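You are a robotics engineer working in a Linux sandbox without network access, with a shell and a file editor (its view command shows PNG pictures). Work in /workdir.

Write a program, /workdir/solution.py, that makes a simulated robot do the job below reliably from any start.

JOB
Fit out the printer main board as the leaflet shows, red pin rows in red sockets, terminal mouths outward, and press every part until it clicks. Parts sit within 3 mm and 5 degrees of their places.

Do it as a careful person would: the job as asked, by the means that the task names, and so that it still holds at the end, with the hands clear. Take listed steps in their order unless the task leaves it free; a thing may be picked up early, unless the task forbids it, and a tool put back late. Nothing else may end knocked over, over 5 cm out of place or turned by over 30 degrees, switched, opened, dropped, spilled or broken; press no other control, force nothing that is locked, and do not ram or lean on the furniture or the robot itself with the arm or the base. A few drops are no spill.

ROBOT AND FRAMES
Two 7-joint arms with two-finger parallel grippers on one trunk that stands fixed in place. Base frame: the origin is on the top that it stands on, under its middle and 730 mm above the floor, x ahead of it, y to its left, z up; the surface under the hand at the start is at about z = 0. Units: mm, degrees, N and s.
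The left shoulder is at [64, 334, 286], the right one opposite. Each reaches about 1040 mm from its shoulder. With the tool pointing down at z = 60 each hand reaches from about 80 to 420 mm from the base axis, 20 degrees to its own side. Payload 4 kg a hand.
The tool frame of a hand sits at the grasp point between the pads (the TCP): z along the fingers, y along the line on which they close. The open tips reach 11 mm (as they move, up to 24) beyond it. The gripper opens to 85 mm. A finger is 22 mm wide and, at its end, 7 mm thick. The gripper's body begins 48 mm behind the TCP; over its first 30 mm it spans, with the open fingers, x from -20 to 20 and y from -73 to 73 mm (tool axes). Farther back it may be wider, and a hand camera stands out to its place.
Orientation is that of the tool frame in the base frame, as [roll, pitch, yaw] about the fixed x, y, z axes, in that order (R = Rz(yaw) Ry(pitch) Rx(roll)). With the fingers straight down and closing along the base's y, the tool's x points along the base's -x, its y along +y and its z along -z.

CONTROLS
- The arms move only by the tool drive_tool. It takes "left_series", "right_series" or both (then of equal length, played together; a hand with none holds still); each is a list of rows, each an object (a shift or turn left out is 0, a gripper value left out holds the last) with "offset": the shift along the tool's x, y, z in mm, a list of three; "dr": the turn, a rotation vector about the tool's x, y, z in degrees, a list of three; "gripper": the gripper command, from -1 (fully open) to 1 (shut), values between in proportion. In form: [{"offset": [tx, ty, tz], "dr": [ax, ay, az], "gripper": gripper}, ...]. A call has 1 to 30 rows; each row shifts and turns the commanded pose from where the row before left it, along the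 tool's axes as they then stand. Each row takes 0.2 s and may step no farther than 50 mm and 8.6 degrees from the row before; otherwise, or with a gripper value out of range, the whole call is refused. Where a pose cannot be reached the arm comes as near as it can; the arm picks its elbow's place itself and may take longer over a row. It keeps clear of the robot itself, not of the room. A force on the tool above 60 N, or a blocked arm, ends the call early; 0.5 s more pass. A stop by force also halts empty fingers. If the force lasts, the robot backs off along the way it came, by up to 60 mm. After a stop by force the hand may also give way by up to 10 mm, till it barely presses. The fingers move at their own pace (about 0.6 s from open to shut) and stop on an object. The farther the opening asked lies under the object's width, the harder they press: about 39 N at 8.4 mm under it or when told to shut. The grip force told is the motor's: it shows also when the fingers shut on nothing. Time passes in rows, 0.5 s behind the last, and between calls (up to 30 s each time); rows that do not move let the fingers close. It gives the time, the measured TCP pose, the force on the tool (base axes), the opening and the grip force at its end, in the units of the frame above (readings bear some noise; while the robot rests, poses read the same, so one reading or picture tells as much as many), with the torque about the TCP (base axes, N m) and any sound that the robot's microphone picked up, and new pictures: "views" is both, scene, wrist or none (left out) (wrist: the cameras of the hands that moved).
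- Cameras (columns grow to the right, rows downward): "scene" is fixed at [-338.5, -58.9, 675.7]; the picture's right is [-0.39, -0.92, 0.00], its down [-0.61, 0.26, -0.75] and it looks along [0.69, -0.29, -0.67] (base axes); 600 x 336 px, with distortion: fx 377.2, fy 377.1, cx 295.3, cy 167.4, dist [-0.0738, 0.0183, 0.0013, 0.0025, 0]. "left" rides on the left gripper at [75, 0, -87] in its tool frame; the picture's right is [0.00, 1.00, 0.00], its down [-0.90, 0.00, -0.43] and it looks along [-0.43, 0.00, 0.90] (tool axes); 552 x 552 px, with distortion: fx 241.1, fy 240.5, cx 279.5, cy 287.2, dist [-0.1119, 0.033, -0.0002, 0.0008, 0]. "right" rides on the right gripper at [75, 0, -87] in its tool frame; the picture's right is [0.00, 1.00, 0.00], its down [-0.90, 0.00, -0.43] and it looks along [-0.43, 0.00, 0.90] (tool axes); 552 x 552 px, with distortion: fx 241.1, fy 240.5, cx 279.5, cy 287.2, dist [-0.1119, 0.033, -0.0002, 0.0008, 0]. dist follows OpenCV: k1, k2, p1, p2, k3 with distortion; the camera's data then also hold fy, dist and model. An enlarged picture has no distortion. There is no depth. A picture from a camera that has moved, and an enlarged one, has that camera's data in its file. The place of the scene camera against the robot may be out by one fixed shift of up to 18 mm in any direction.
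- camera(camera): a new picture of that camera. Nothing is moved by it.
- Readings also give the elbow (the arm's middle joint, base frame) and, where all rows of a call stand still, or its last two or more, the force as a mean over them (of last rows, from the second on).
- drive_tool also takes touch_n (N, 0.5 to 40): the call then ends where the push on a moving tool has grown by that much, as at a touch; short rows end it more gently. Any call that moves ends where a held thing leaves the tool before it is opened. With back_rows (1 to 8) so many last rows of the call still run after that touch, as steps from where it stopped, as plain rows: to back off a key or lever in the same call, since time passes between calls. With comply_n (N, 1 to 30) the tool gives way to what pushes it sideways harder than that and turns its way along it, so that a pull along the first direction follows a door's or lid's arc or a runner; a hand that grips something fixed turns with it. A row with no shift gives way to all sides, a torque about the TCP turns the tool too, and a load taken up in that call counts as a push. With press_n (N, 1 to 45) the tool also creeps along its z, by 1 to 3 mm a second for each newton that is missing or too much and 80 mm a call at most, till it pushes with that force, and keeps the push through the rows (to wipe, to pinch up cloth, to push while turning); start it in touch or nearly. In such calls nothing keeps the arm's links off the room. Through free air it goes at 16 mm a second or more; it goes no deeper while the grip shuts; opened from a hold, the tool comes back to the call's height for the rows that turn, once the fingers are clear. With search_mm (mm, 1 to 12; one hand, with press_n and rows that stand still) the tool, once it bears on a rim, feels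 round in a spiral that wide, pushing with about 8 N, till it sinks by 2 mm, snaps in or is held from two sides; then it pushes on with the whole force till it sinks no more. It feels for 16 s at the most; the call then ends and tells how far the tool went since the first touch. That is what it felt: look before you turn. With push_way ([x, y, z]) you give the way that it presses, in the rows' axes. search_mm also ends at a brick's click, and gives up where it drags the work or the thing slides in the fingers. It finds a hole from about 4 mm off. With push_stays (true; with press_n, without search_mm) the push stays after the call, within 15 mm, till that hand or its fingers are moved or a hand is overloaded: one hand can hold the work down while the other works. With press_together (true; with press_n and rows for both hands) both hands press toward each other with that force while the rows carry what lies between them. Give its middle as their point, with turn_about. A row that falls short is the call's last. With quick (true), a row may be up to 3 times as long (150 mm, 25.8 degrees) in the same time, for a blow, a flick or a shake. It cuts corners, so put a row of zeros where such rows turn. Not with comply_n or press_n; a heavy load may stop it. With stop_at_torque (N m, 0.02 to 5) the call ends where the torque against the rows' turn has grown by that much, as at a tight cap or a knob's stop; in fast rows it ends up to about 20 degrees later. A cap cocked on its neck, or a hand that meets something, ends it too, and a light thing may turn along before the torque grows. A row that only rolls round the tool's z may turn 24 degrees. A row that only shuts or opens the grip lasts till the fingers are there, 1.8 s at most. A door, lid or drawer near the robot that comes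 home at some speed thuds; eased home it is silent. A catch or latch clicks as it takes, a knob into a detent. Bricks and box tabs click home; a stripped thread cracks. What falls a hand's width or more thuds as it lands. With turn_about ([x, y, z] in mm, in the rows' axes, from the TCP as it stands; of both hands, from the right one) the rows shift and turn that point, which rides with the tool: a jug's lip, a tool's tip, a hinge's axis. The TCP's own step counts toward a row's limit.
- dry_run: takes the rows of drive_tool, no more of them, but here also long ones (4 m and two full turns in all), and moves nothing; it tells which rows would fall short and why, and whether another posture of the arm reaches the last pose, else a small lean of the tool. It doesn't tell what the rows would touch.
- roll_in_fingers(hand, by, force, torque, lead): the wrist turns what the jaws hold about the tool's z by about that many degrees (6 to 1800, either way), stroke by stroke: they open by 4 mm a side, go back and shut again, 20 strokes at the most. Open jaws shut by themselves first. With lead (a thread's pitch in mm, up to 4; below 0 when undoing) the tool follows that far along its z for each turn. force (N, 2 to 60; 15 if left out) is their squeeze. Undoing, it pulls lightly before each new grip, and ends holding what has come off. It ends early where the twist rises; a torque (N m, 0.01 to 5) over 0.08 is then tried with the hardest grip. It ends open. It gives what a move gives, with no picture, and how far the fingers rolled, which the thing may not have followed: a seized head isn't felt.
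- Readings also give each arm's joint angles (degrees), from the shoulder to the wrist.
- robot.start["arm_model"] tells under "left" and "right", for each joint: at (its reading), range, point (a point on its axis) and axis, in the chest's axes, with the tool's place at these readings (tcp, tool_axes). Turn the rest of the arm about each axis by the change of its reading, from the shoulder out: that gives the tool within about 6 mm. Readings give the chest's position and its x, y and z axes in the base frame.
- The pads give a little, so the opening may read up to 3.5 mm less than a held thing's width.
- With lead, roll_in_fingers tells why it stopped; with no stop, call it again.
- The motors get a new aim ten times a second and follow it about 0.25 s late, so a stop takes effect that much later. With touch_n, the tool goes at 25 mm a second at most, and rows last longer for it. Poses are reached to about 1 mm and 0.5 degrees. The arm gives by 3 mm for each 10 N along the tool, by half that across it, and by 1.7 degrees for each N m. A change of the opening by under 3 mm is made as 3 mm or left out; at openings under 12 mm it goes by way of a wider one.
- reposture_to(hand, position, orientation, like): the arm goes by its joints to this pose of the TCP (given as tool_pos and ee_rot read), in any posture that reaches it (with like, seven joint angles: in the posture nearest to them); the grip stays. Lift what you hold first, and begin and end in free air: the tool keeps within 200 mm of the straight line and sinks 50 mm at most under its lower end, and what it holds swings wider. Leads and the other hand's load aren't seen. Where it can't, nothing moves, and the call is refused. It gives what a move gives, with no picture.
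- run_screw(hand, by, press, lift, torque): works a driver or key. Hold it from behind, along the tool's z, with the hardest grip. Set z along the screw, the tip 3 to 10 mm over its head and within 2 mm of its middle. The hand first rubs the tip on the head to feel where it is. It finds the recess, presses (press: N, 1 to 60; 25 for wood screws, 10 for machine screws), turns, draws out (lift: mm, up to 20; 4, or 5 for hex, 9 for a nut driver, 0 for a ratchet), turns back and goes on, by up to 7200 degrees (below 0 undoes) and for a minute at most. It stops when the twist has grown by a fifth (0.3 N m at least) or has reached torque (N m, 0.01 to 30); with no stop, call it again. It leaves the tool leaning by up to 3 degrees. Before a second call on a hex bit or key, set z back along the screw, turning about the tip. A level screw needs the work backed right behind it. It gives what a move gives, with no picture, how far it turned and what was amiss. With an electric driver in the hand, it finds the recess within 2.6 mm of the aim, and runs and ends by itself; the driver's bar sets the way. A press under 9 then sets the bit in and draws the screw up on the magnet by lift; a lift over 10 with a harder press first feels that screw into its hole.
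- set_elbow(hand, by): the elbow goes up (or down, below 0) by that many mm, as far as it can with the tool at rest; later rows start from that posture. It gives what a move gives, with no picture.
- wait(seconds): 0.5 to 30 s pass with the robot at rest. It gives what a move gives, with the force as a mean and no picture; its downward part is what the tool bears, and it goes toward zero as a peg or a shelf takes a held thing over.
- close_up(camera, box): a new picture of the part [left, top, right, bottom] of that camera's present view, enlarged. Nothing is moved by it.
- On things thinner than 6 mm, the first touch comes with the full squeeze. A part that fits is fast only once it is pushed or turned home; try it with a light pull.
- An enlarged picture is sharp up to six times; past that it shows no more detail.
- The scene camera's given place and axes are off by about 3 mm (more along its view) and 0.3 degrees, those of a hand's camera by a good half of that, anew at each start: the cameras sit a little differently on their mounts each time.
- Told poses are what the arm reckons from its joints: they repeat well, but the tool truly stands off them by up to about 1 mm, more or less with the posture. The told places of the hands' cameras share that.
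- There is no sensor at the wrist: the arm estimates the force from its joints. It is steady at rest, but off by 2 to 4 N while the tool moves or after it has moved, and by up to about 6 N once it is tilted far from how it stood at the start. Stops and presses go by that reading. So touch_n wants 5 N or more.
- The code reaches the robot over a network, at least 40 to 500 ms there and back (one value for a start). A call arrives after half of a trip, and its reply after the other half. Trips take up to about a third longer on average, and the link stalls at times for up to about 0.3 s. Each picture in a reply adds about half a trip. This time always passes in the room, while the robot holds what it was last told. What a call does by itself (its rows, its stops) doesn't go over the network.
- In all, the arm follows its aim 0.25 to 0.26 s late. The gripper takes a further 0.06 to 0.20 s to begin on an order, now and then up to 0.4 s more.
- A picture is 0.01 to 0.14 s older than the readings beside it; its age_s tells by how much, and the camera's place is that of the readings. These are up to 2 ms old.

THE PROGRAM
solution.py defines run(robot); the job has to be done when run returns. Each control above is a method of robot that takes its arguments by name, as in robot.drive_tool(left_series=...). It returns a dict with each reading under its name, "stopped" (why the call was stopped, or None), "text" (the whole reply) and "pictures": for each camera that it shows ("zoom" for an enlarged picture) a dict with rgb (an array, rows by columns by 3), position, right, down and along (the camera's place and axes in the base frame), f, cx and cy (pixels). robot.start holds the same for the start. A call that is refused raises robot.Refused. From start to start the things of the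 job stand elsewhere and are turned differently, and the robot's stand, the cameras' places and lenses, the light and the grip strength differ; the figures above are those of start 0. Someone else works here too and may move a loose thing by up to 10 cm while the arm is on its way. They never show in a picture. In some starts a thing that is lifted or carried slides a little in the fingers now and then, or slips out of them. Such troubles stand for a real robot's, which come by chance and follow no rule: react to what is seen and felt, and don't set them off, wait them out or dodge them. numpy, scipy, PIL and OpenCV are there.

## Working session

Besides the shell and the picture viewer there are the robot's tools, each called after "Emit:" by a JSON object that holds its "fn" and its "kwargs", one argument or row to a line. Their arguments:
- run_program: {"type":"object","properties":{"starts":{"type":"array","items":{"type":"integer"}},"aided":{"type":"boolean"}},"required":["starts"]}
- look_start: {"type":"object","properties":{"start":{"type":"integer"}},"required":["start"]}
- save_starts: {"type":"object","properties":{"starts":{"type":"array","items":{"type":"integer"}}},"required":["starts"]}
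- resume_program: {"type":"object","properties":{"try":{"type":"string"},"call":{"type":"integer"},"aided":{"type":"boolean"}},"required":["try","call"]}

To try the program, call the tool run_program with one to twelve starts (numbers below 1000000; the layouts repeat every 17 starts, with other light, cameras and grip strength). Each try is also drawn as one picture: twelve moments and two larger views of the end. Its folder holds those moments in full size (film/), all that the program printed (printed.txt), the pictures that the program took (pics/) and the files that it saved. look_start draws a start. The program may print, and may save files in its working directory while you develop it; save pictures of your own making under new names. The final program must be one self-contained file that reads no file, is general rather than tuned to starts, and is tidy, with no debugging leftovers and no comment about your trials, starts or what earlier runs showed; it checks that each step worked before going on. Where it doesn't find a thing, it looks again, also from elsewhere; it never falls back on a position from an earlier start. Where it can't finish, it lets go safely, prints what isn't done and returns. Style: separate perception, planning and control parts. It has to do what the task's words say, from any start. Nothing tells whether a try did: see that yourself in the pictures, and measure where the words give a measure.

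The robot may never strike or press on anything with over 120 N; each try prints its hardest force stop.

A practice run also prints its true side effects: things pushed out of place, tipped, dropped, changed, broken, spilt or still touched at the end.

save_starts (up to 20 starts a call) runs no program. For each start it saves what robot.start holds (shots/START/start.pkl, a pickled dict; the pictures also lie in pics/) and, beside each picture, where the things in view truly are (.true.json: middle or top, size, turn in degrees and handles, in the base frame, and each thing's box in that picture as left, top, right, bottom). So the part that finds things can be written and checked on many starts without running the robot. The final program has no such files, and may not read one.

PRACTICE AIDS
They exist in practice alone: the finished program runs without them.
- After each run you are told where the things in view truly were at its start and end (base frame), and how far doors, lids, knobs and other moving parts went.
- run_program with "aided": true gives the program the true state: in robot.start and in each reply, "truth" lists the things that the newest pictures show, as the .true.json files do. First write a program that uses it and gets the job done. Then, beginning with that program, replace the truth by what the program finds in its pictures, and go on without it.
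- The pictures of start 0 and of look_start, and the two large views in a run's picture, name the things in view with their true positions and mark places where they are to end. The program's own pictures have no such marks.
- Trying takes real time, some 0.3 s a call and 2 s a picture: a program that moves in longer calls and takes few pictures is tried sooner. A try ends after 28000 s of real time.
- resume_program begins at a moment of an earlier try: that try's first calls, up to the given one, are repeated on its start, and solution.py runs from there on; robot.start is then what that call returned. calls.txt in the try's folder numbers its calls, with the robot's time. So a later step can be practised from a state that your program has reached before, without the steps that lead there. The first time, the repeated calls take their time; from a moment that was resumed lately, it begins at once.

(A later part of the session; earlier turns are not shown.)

Emit:
{"fn": "run_program", "kwargs": {
  "starts": [0],
  "aided": true
}}

```text
start 0: the program ran to its end; ended at 344 s after 127 calls; force stops 0; side effects: none; picture: runs/009_start0/film.png
truly, at the start (base frame, mm): printer main board middle [263.0, -249.0, 39.0], turned -45.0 degrees; stepper driver middle [228.0, -79.0, 19.0], turned -162.0 degrees; stepper driver middle [211.0, -18.0, 7.0], turned -24.0 degrees; stepper driver middle [209.0, -110.0, 23.0], turned -45.0 degrees; stepper driver middle [35.0, -202.0, 11.0], turned 105.0 degrees; stepper driver middle [169.0, 15.0, 11.0], turned 43.0 degrees; radio module middle [105.0, -28.0, 19.0], turned -9.0 degrees; board fuse middle [205.0, -341.0, 14.0], turned -173.0 degrees; board fuse middle [327.0, -176.0, 14.0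], turned 143.0 degrees; terminal block middle [303.0, -386.0, 19.0], turned 43.0 degrees; terminal block middle [339.0, -335.0, 19.0], turned -79.0 degrees; fan bridge middle [81.0, -180.0, 26.0], turned -45.0 degrees; driver fan middle [227.0, -397.0, 15.0], turned -52.0 degrees; main board leaflet middle [470.0, -93.0, 133.0], turned -50.0 degrees; small work board middle [247.0, -247.0, 11.0], turned -45.0 degrees
truly, at the end (base frame, mm): printer main board middle [263.0, -249.0, 39.0], turned -45.0 degrees; stepper driver middle [228.0, -79.0, 19.0], turned -162.0 degrees; stepper driver middle [211.0, -18.0, 7.0], turned -24.0 degrees; stepper driver middle [209.0, -110.0, 23.0], turned -45.0 degrees; stepper driver middle [35.0, -202.0, 11.0], turned 105.0 degrees; stepper driver middle [169.0, 15.0, 11.0], turned 43.0 degrees; radio module middle [105.0, -28.0, 19.0], turned -9.0 degrees; board fuse middle [205.0, -341.0, 14.0], turned -173.0 degrees; board fuse middle [327.0, -176.0, 14.0], turned 143.0 degrees; terminal block middle [303.0, -386.0, 19.0], turned 43.0 degrees; terminal block middle [339.0, -335.0, 19.0], turned -79.0 degrees; fan bridge middle [81.0, -180.0, 26.0], turned -45.0 degrees; driver fan middle [227.0, -397.0, 15.0], turned -52.0 degrees; main board leaflet middle [470.0, -93.0, 133.0], turned -50.0 degrees; small work board middle [247.0, -247.0, 11.0], turned -45.0 degrees
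.   32. -164.]
path 3 0.02
fan right 225 0 0 tool-aim [-0.5  0.4 -0.3] cam-tool [-0.6  0.5 -0.1] q [ -60.   34.  -78.  141. -129.  -45.  -13.]
path 2 0.04
fan right 45 -20 30 tool-aim [-0.4 -0.2  0.2] cam-tool [-0.1 -0.8 -0.3] q [   8.   25.    1.  138. -159.  -35. -162.]
path 2 0.02
fan right 315 -20 30 tool-aim [-0.3  0.1  0.3] cam-tool [-1.  -0.4 -0. ] q [-32.  28.   1. 130.  -7.  42.  -6.]
fan right 45 20 -20 tool-aim [-0.1  0.3 -0.3] cam-tool [ 0.4 -0.9  0.3] q [-135.   48.  -59.  141.   48.   33.   81.]
fan right 135 20 15 tool-aim [0.1 0.1 0. ] cam-tool [0.3 0.1 0. ] q [-56.  32. -31. 125.  13.  47. 151.]
stand right 45 0 0 tool-aim [-0.3  0.6 -0.3] cam-tool [-0.1 -0.6 -0.2] q [  2.  23.   9. 128.  -7.  30.  57.]
posture off [ -3.1  32.2   0.  108.4   0.   39.4 138.1] [ -5.4  32.5  -3.3 108.1   2.7  39.7 135.4]
stand right 135 0 0 tool-aim [0.  0.1 0.4] cam-tool [ 0.4  0.1 -0.2] q [ -5.  32.  -3. 108.   3.  40. 135.]
path 2 0.14
stand right 315 0 0 tool-aim [ 0.2 -0.2  0.1] cam-tool [-1.1 -0.3 -0.5] q [ 37.  25.  28. 127. 158. -33. 143.]
path 2 0.1
stand right 135 -20 30 tool-aim [-0.1 -0.   0.2] cam-tool [-0.   0.  -0.4] q [ 16.  30. -10. 132.  67.  26.  48.]
stand right 225 -20 30 tool-aim [ 0.5  0.4 -0.3] cam-tool [-1.1  0.2  0. ] q [ -6.  28.   7. 136. 103. -21. 132.]
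path 2 0.02
stand right 315 -20 30 tool-aim [-0.   0.4 -0.1] cam-tool [-1.4 -0.7 -0.2] q [ -1.  41.   9. 103. 159. -56. 159.]
path 4 0.05
green right 135 0 0 tool-aim [-0.  -0.2  0.2] cam-tool [ 0.2  0.  -0.3] q [-31.  23. -13. 128.  10.  30. 146.]
path 2 0.03
green right 225 0 0 tool-aim [-0.   0.4 -0.2] cam-tool [-0.6  0.2 -0. ] q [ 23.  22.  31. 132. 157. -30.  71.]
path 2 0.03
green right 315 -20 30 tool-aim [ 0.1 -0.3  0.4] cam-tool [-1.1 -0.4 -0. ] q [-24.  33.   0. 122. -10.  45. -13.]
work right 225 0 20 tool-aim [ 0.3 -0.1  0.1] cam-tool [-0.4  0.6 -0.1] q [ -20.  -12.  -21.  114.   -4.   78. -135.]
work right 225 -15 20 tool-aim [-0.1 -0.   0.4] cam-tool [-0.8  0.5 -0.3] q [-36. -23.   0. 129. -16.  73. -94.]
work right 180 0 20 tool-aim [-0.2  0.4  0.1] cam-tool [-0.   0.5 -0.1] q [ 45. -14.  18. 115.   4.  78. 151.]
path 2 0.05
leaflet right 225 -25 20 tool-aim [ 0.5  0.1 -0.3] cam-tool [-0.9  0.3 -0. ] q [-19. -15. -19. 115. 155. -63.  53.]
leaflet right 200 -25 20 tool-aim [-0.2  0.3  0. ] cam-tool [-0.5  0.4 -0.3] q [-26. -26. -40. 115. 158. -61.  12.]
leaflet right 250 -25 20 tool-aim [ 0.4 -0.6 -0.2] cam-tool [-1.1  0.6  0.3] q [-27.   2. -20. 102. 155. -73.  83.]
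```

```bash
cd /workdir; cat $(ls -d runs/* | tail -1)/printed.txt | cut -c1-150 | head -60
```

```text
True
board left 135 0 10 tool-aim [-0.4  0.6 -1.1] cam-tool [ 0.6 -0.3  0.1] q [ 66.  54. -10.  48.   8.  79. 152.]
board left 225 0 10 tool-aim [ 0.   0.1 -0.1] cam-tool [0.2 0.6 0.2] q [72. 46. 11. 64. -8. 71. 73.]
board left 315 0 10 tool-aim [-0.  -0.4 -0.2] cam-tool [-1.2 -0.  -0.2] q [ 77.  44.  11.  69.  -8.  68. -22.]
board left 45 -20 25 tool-aim [ 0.5  0.3 -0.1] cam-tool [-0.8 -0.8 -0.1] q [ 61.  44.  10.  78. -32.  60. -82.]
path 2 0.02
board left 135 -20 25 tool-aim [0.7 0.4 0.2] cam-tool [ 0.2 -0.3 -0.4] q [  72.   35.  -12.   98. -147.  -35.  -60.]
posture off [  83.2   30.2  -10.   118.8 -118.3  -26.    78.6] [  80.9   30.5  -13.1  119.  -116.2  -27.2   76.7]
board left 315 25 -10 tool-aim [ 0.3 -0.4 -0.2] cam-tool [-1.3  0.1 -0.8] q [  81.   30.  -13.  119. -116.  -27.   77.]
path 3 0.19
board_sock left 135 0 5 tool-aim [ 0.6 -0.4 -0. ] cam-tool [ 0.3 -0.1  0.2] q [ 63.  59. -10.  48.   9.  74. 154.]
board_sock left 225 0 5 tool-aim [ 0.6  0.2 -0.2] cam-tool [-0.2  0.3 -0.1] q [67. 47.  7. 73. -6. 61. 76.]
posture off [ 70.5  63.7   0.   36.    0.   80.3 154.5] [ 69.6  63.7  -3.3  36.    3.   80.3 153.2]
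board_front left 135 0 5 tool-aim [ 0.1 -0.4 -0. ] cam-tool [ 0.6 -0.  -0.1] q [ 70.  64.  -3.  36.   3.  80. 153.]
board_front left 225 0 5 tool-aim [ 0.4 -0.4  0.2] cam-tool [-0.3  0.9 -0.3] q [72. 50.  8. 66. -7. 65. 72.]
path 2 0.02
radio left 90 0 0 tool-aim [-0.2 -0.4  0.2] cam-tool [ 0.4 -0.9 -0.1] q [ 57.  39. -41. 104.  33.  49. 156.]
path 2 0.06
radio left 0 -15 30 tool-aim [-0.6 -0.4  0.3] cam-tool [-0.9 -0.6 -0.2] q [ 74.  32.   9. 117. 152. -41. 137.]
radio left 315 -15 30 tool-aim [0.5 0.2 0.6] cam-tool [-1.4  0.1  0.1] q [ 80.  37.   8. 105. 165. -52. 163.]
posture off [ 74.5  10.   20.2 107.3 116.4 -32.4 129.3] [ 69.7   9.8  14.4 107.2 117.9 -31.2 128.1]
posture off [82.5 30.9  0.  93.9  0.  55.2 52.5] [80.  31.  -3.6 94.1  2.1 54.8 50.9]
path 2 0.23
bridge left 225 0 5 tool-aim [-0.1 -0.4  0.8] cam-tool [-0.3  1.1 -0. ] q [80. 31. -4. 94.  2. 55. 51.]
path 3 0.02
bridge left 315 0 5 tool-aim [-0.6  0.   0.8] cam-tool [-1.1  0.1 -0.9] q [ 97.  30.   8.  95.  -5.  55. -43.]
bridge left 45 -20 25 tool-aim [ 0.2 -0.3  0.3] cam-tool [-0.9 -1.1 -0.3] q [ 79.  30.  11. 109. -39.  39. -85.]
bridge left 225 20 10 tool-aim [0.5 0.6 0.5] cam-tool [-0.1  0.5 -0.1] q [ 67.  28.  -2. 110. -29.  38.  88.]
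driver_up left 135 0 0 tool-aim [ 0.2  0.6 -0.1] cam-tool [ 0.4 -0.4 -0.3] q [ 57.  32. -13. 112.  11.  37. 148.]
posture off [ 56.5  18.9  -1.3 117.1  75.3   5.2 134.5] [ 53.9  19.   -4.7 116.9  75.4   6.6 134.5]
path 4 0.03
driver_up left 45 -20 30 tool-aim [ 0.2 -0.3  0.6] cam-tool [-0.9 -1.1 -0.3] q [ 54.  30.   7. 134. 122. -28. 142.]
path 3 0.13
driver_up left 315 -20 30 tool-aim [ 0.4  0.1 -0.3] cam-tool [-1.1 -0.1  0.2] q [ 69.  40.   8. 105. -13.  55.  -7.]
path 2 0.03
driver_down left 45 -20 30 tool-aim [0.2 0.1 0.4] cam-tool [-1.  -1.4 -0. ] q [ 86.  39.   8. 107. -47.  31. -85.]
path 3 0.65
driver_down left 135 -20 30 tool-aim [ 0.4 -0.6 -0.1] cam-tool [-0.1 -0.2 -0.2] q [  76.   51.  -48.  103. -108.  -56. -117.]
posture off [ 59.   23.1  22.4 111.  -34.5  67.4  69.5] [ 55.7  22.8  18.1 111.1 -33.3  66.4  68.4]
posture off [ 66.2  -7.3  20.  108.6   2.5  78.2  88.1] [ 63.2  -7.1  17.8 108.6   1.9  78.2  89. ]
path 3 0.53
True
fan right 135 0 0 tool-aim [ 0.7  0.1 -0.3] cam-tool [ 0.1  0.3 -0.2] q [  12.   18.   51.  139.  -27.   32. -164.]
path 3 0.02
fan right 225 0 0 tool-aim [-0.5  0.4 -0.3] cam-tool [-0.6  0.5 -0.1] q [ -60.   34.  -78.  141. -129.  -45.  -13.]
path 2 0.04
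fan right 45 -20 30 tool-aim [-0.4 -0.2  0.2] cam-tool [-0.1 -0.8 -0.3] q [   8.   25.    1.  138. -159.  -35. -162.]
path 2 0.02
fan right 315 -20 30 tool-aim [-0.3  0.1  0.3] cam-tool [-1.  -0.4 -0. ] q [-32.  28.   1. 130.  -7.  42.  -6.]
fan right 45 20 -20 tool-aim [-0.1  0.3 -0.3] cam-tool [ 0.4 -0.9  0.3] q [-135.   48.  -59.  141.   48.   33.   81.]
fan right 135 20 15 tool-aim [0.1 0.1 0. ] cam-tool [0.3 0.1 0. ] q [-56.  32. -31. 125.  13.  47. 151.]
stand right 45 0 0 tool-aim [-0.3  0.6 -0.3] cam-tool [-0.1 -0.6 -0.2] q [  2.  23.   9. 128.  -7.  30.  57.]
posture off [ -3.1  32.2   0.  108.4   0.   39.4 138.1] [ -5.4  32.5  -3.3 108.1   2.7  39.7 135.4]
stand right 135 0 0 tool-aim [0.  0.1 0.4] cam-tool [ 0.4  0.1 -0.2] q [ -5.  32.  -3. 108.   3.  40. 135.]
path 2 0.14
stand right 315 0 0 tool-aim [ 0.2 -0.2  0.1] cam-tool [-1.1 -0.3 -0.5] q [ 37.  25.  28. 127. 158. -33. 143.]
path 2 0.1
stand right 135 -20 30 tool-aim [-0.1 -0.   0.2] cam-tool [-0.   0.  -0.4] q [ 16.  30. -10. 132.  67.  26.  48.]
stand right 225 -20 30 tool-aim [ 0.5  0.4 -0.3] cam-tool [-1.1  0.2  0. ] q [ -6.  28.   7. 136. 103. -21. 132.]
path 2 0.02
```

```bash
cd /workdir; ls; ls src dev runs; wc -l src/*.py; cat src/00_head.py src/05_boxes.py src/10_robot.py src/20_view.py
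```

```text
dev
pics
runs
shots
solution.py
src
start0
v
dev:
__pycache__
build.py
explore.py
lib.py
sheet.py
util.py

runs:
002_start1
003_start0
004_start0
005_start0
005_start11
005_start13
005_start16
005_start6
005_start7
006_start0
007_start0
008_start0
009_start0

src:
00_head.py
05_boxes.py
10_robot.py
20_view.py
40_kin.py
45_motion.py
60_arm.py
   92 src/00_head.py
   88 src/05_boxes.py
   59 src/10_robot.py
   49 src/20_view.py
   71 src/40_kin.py
  164 src/45_motion.py
  113 src/60_arm.py
  636 total
"""Fit out the printer main board as its leaflet shows."""
import itertools

import cv2
import numpy as np
from scipy.spatial.transform import Rotation

# ======================================================================
# Geometry
# ======================================================================

X, Y, Z = np.eye(3)


def unit(v):
    v = np.asarray(v, float)
    return v / np.maximum(np.linalg.norm(v, axis=-1, keepdims=True), 1e-12)


def turn(axis, degrees):
    """Rotation matrix about an axis."""
    return Rotation.from_rotvec(unit(axis) * np.radians(degrees)).as_matrix()


def turns(index, radians):
    """Stack of rotation matrices about one coordinate axis."""
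    c, s = np.cos(radians), np.sin(radians)
    a, b = (index + 1) % 3, (index + 2) % 3
    R = np.zeros(np.shape(radians) + (3, 3))
    R[..., index, index] = 1
    R[..., a, a], R[..., a, b], R[..., b, a], R[..., b, b] = c, -s, s, c
    return R


def frame(R=None, p=(0, 0, 0)):
    """Homogeneous transform from a rotation and a place."""
    T = np.eye(4)
    if R is not None:
        T[:3, :3] = R
    T[:3, 3] = p
    return T


def shift(x=0.0, y=0.0, z=0.0):
    return frame(p=(x, y, z))


def inverse(T):
    return frame(T[:3, :3].T, -T[:3, :3].T @ T[:3, 3])


def apply(T, points):
    return np.asarray(points, float) @ T[:3, :3].T + T[:3, 3]


def moved(T, by):
    """The pose T, shifted in the base frame."""
    return frame(T[:3, :3], T[:3, 3] + by)


def angle_between(Ta, Tb):
    c = (np.trace(Ta[:3, :3].T @ Tb[:3, :3]) - 1) / 2
    return float(np.degrees(np.arccos(np.clip(c, -1, 1))))


def distance_between(Ta, Tb):
    return float(np.linalg.norm(Ta[:3, 3] - Tb[:3, 3]))


def blend(Ta, Tb, share):
    """The pose a share of the way from Ta to Tb."""
    vec = Rotation.from_matrix(Ta[:3, :3].T @ Tb[:3, :3]).as_rotvec()
    R = Ta[:3, :3] @ Rotation.from_rotvec(vec * share).as_matrix()
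    return frame(R, Ta[:3, 3] + (Tb[:3, 3] - Ta[:3, 3]) * share)


def aligning(a, b):
    """The least rotation that takes direction a to direction b."""
    a, b = unit(a), unit(b)
    axis = np.cross(a, b)
    if np.linalg.norm(axis) < 1e-9:
        if a @ b > 0:
            return np.eye(3)
        axis = np.cross(a, X if abs(a[0]) < 0.9 else Y)
    return turn(axis, np.degrees(np.arccos(np.clip(a @ b, -1, 1))))


def pointing_down(yaw, lean=0.0):
    """Tool orientation: fingers down, camera toward the yaw, leaning about the closing line."""
    return turn(Z, yaw) @ turn(X, 180) @ turn(Y, lean)


class Boxes:
    """A set of oriented boxes: middles, rotations and half sizes."""

    def __init__(self, middle=(), rotation=(), half=()):
        self.middle = np.asarray(middle, float).reshape(-1, 3)
        self.rotation = np.asarray(rotation, float).reshape(-1, 3, 3)
        self.half = np.asarray(half, float).reshape(-1, 3)

    @classmethod
    def spanning(cls, spans):
        """From rows of (x0, x1, y0, y1, z0, z1)."""
        s = np.sort(np.asarray(spans, float).reshape(-1, 3, 2), axis=2)
        return cls(s.mean(axis=2), np.tile(np.eye(3), (len(s), 1, 1)), (s[:, :, 1] - s[:, :, 0]) / 2)

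    @classmethod
    def column(cls, x, y, radius, z0, z1):
        """Four crossed boxes that cover an upright cylinder."""
        half = [radius, radius * np.sin(np.pi / 8), (z1 - z0) / 2]
        return cls([[x, y, (z0 + z1) / 2]] * 4, turns(2, np.arange(4) * np.pi / 4), [half] * 4)

    def __len__(self):
        return len(self.middle)

    def __add__(self, other):
        return Boxes(np.vstack([self.middle, other.middle]), np.vstack([self.rotation, other.rotation]),
                     np.vstack([self.half, other.half]))

    def __getitem__(self, which):
        return Boxes(self.middle[which], self.rotation[which], self.half[which])

    def at(self, T):
        """The boxes carried to a pose, or to each of a stack of poses."""
        T = np.asarray(T).reshape(-1, 1, 4, 4)
        R = T[..., :3, :3]
        middle = (R @ self.middle[..., None])[..., 0] + T[..., :3, 3]
        return Boxes(middle, R @ self.rotation, np.tile(self.half, (len(T), 1)))

    def grown(self, by):
        return Boxes(self.middle, self.rotation, self.half + by)

    def corners(self):
        signs = np.array(list(itertools.product((-1, 1), repeat=3)))
        local = signs[None] * self.half[:, None]
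        return (local @ self.rotation.transpose(0, 2, 1) + self.middle[:, None]).reshape(-1, 3)

    def distances(self, points):
        """Distance of each point to each box (zero inside)."""
        points = np.reshape(points, (-1, 3))
        local = (points[None] - self.middle[:, None]) @ self.rotation
        return np.linalg.norm(np.maximum(np.abs(local) - self.half[:, None], 0), axis=2).T

    def clearances(self, other, far=20.0):
        """For each of these boxes, its least gap to the others (below 0 if they overlap), up to far."""
        result = np.full(len(self), float(far))
        if not len(other) or not len(self):
            return result
        reach = np.linalg.norm(self.half, axis=1)
        i, j = np.nonzero(other.distances(self.middle) < reach[:, None] + far)
        if not len(i):
            return result
        back = self.rotation[i].transpose(0, 2, 1)
        R = back @ other.rotation[j]
        t = (back @ (other.middle[j] - self.middle[i])[..., None])[..., 0]
        a, b, size = self.half[i], other.half[j], np.abs(R)
        gap = np.maximum((np.abs(t) - a - (size @ b[..., None])[..., 0]).max(axis=1),
                         (np.abs(t[:, None] @ R) - a[:, None] @ size - b[:, None])[:, 0].max(axis=1))
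        n, p = [1, 2, 0], [2, 0, 1]
        cross = (np.abs(t[:, p, None] * R[:, n] - t[:, n, None] * R[:, p])
                 - a[:, n, None] * size[:, p] - a[:, p, None] * size[:, n]
                 - b[:, None, n] * size[:, :, p] - b[:, None, p] * size[:, :, n])
        length = np.sqrt(np.maximum(1 - R ** 2, 0))
        cross = np.where(length > 0.02, cross / np.maximum(length, 0.02), -np.inf)
        np.minimum.at(result, i, np.maximum(gap, cross.max(axis=(1, 2))))
        return result

    def entries(self, origin, directions):
        """Where rays origin + t * direction enter each box: t (inf if they miss), rays by boxes."""
        start = ((origin - self.middle)[:, None] @ self.rotation)
        way = directions[None] @ self.rotation
        with np.errstate(divide="ignore", invalid="ignore"):
            step = 1 / np.where(np.abs(way) < 1e-9, 1e-9, way)
        centre, spread = -start * step, np.abs(step) * self.half[:, None]
        near, far = centre - spread, centre + spread
        near = np.maximum(np.maximum(near[..., 0], near[..., 1]), near[..., 2])
        far = np.minimum(np.minimum(far[..., 0], far[..., 1]), far[..., 2])
        return np.where((near < far) & (near > 0), near, np.inf).T


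# ======================================================================
# What is known beforehand: the robot and its cell
# ======================================================================

HANDS = ("left", "right")
FULL_OPENING = 85.0
PAD_HALF_WIDTH, PAD_LENGTH, PAD_THICKNESS = 11.0, 37.5, 7.5
CAMERA_MOUNT = frame(np.array([[0, 1, 0], [-0.9026, 0, -0.4305], [-0.4305, 0, 0.9026]]).T, (75.4, 0, -87.4))
BENCH = frame(turn(Z, -45))        # x runs along the wall behind the bench, y toward it
WALL_CLEAR_TO = 415.0              # the whiteboard's tray stands out to here


def tip_reach(opening):
    """How far the finger tips lie beyond the TCP; the fingers swing on an arc."""
    return np.sqrt(57.15 ** 2 - (opening / 2 - 4.9) ** 2) - 32.5


def both_sides(spans):
    return spans + [(x0, x1, -y0, -y1, z0, z1) for x0, x1, y0, y1, z0, z1 in spans]


def pad_boxes(narrow, wide=None):
    """The space the pads sweep between two openings, in the tool frame."""
    wide = narrow if wide is None else wide
    tip = max(tip_reach(narrow), tip_reach(wide))
    return Boxes.spanning(both_sides([(-PAD_HALF_WIDTH, PAD_HALF_WIDTH, narrow / 2, wide / 2 + PAD_THICKNESS,
                                       tip_reach(wide) - PAD_LENGTH, tip)]))


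def finger_boxes(narrow, wide=None):
    wide = narrow if wide is None else wide
    tip, inner, outer = tip_reach(narrow), narrow / 2, wide / 2
    return pad_boxes(narrow, wide) + Boxes.spanning(both_sides([
        (-7.5, 7.5, inner + 7, outer + 13.5, tip - 40, tip - 6.5),
        (-14.5, 14.5, inner, outer + 20, tip - 62, tip_reach(wide) - 36),
        (-14.5, 14.5, inner, outer + 33, tip - 62, tip_reach(wide) - 43)]))


HAND_BODY = Boxes.spanning([
    (-20, 20, -56, 56, -75, -37), (-20, 20, -73, 73, -100, -50),
    (-38, 38, -27, 27, -260, -98), (-27, 27, -38, 38, -260, -98),
    (-56, -30, -14, 14, -123, -81), (63, 100, -15, 15, -118, -80),
    (30, 80, -46, 46, -172, -105)]).grown(4)
HAND_BALLS = np.array([(0, 0, -235, 45), (20, 0, -160, 68), (0, 0, -85, 75), (82, 0, -98, 28), (0, 0, -15, 50)], float)


def hand_boxes(narrow, wide=None):
    return finger_boxes(narrow, wide) + HAND_BODY


def cell_boxes():
    """The wall and the trunk."""
    wall = Boxes.spanning([(-1500, 1500, WALL_CLEAR_TO, 900, -100, 1500)]).at(BENCH)
    pole = Boxes.spanning([(-24, 24, -24, 24, 0, 660), (-70, 90, -90, 90, 620, 800)])
    trunk = (Boxes.column(0, 0, 50, 0, 80) + Boxes.spanning([(-100, 80, -32, 32, 76, 112)])
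             + pole.at(frame(turn(Y, -14), (0, 0, 100))))
    return wall + trunk.grown(5)


# ======================================================================
# Perception: pictures
# ======================================================================

class View:
    """A picture without distortion, with the pose of the camera that took it."""

    def __init__(self, rgb, f, cx, cy, told, mount_error, opening):
        self.rgb, self.f, self.centre = rgb, float(f), np.array([cx, cy], float)
        self.told, self.opening = told, opening
        self.tool = told @ inverse(CAMERA_MOUNT)
        self.fingers = hand_boxes(opening).grown(0.4).at(self.tool)
        self.correct(mount_error)

    def correct(self, mount_error):
        self.pose = self.told @ mount_error
        self.eye = self.pose[:3, 3]

    def local(self, points):
        return (np.asarray(points, float) - self.eye) @ self.pose[:3, :3]

    def project(self, points):
        p = self.local(points)
        return self.centre + self.f * p[..., :2] / np.maximum(p[..., 2:], 1e-3)

    def rays(self, pixels):
        xy = (np.asarray(pixels, float) - self.centre) / self.f
        return unit(np.concatenate([xy, np.ones(xy.shape[:-1] + (1,))], axis=-1) @ self.pose[:3, :3].T)

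    def on_level(self, pixels, z):
        """Where the pixels' rays meet the level z."""
        rays = self.rays(pixels)
        return self.eye + rays * ((z - self.eye[2]) / np.minimum(rays[..., 2:], -1e-3))

    def inside(self, pixels, border=0):
        rows, columns = self.rgb.shape[:2]
        u, v = pixels[..., 0], pixels[..., 1]
        return (u >= border) & (v >= border) & (u <= columns - 1 - border) & (v <= rows - 1 - border)

    def scale(self, point):
        """Pixels to the millimetre at a point."""
        return self.f / self.local(point)[..., 2]


def camera_pose(picture):
    axes = np.stack([picture["right"], picture["down"], picture["along"]], axis=1)
    return frame(Rotation.from_matrix(axes).as_matrix(), picture["position"])
```

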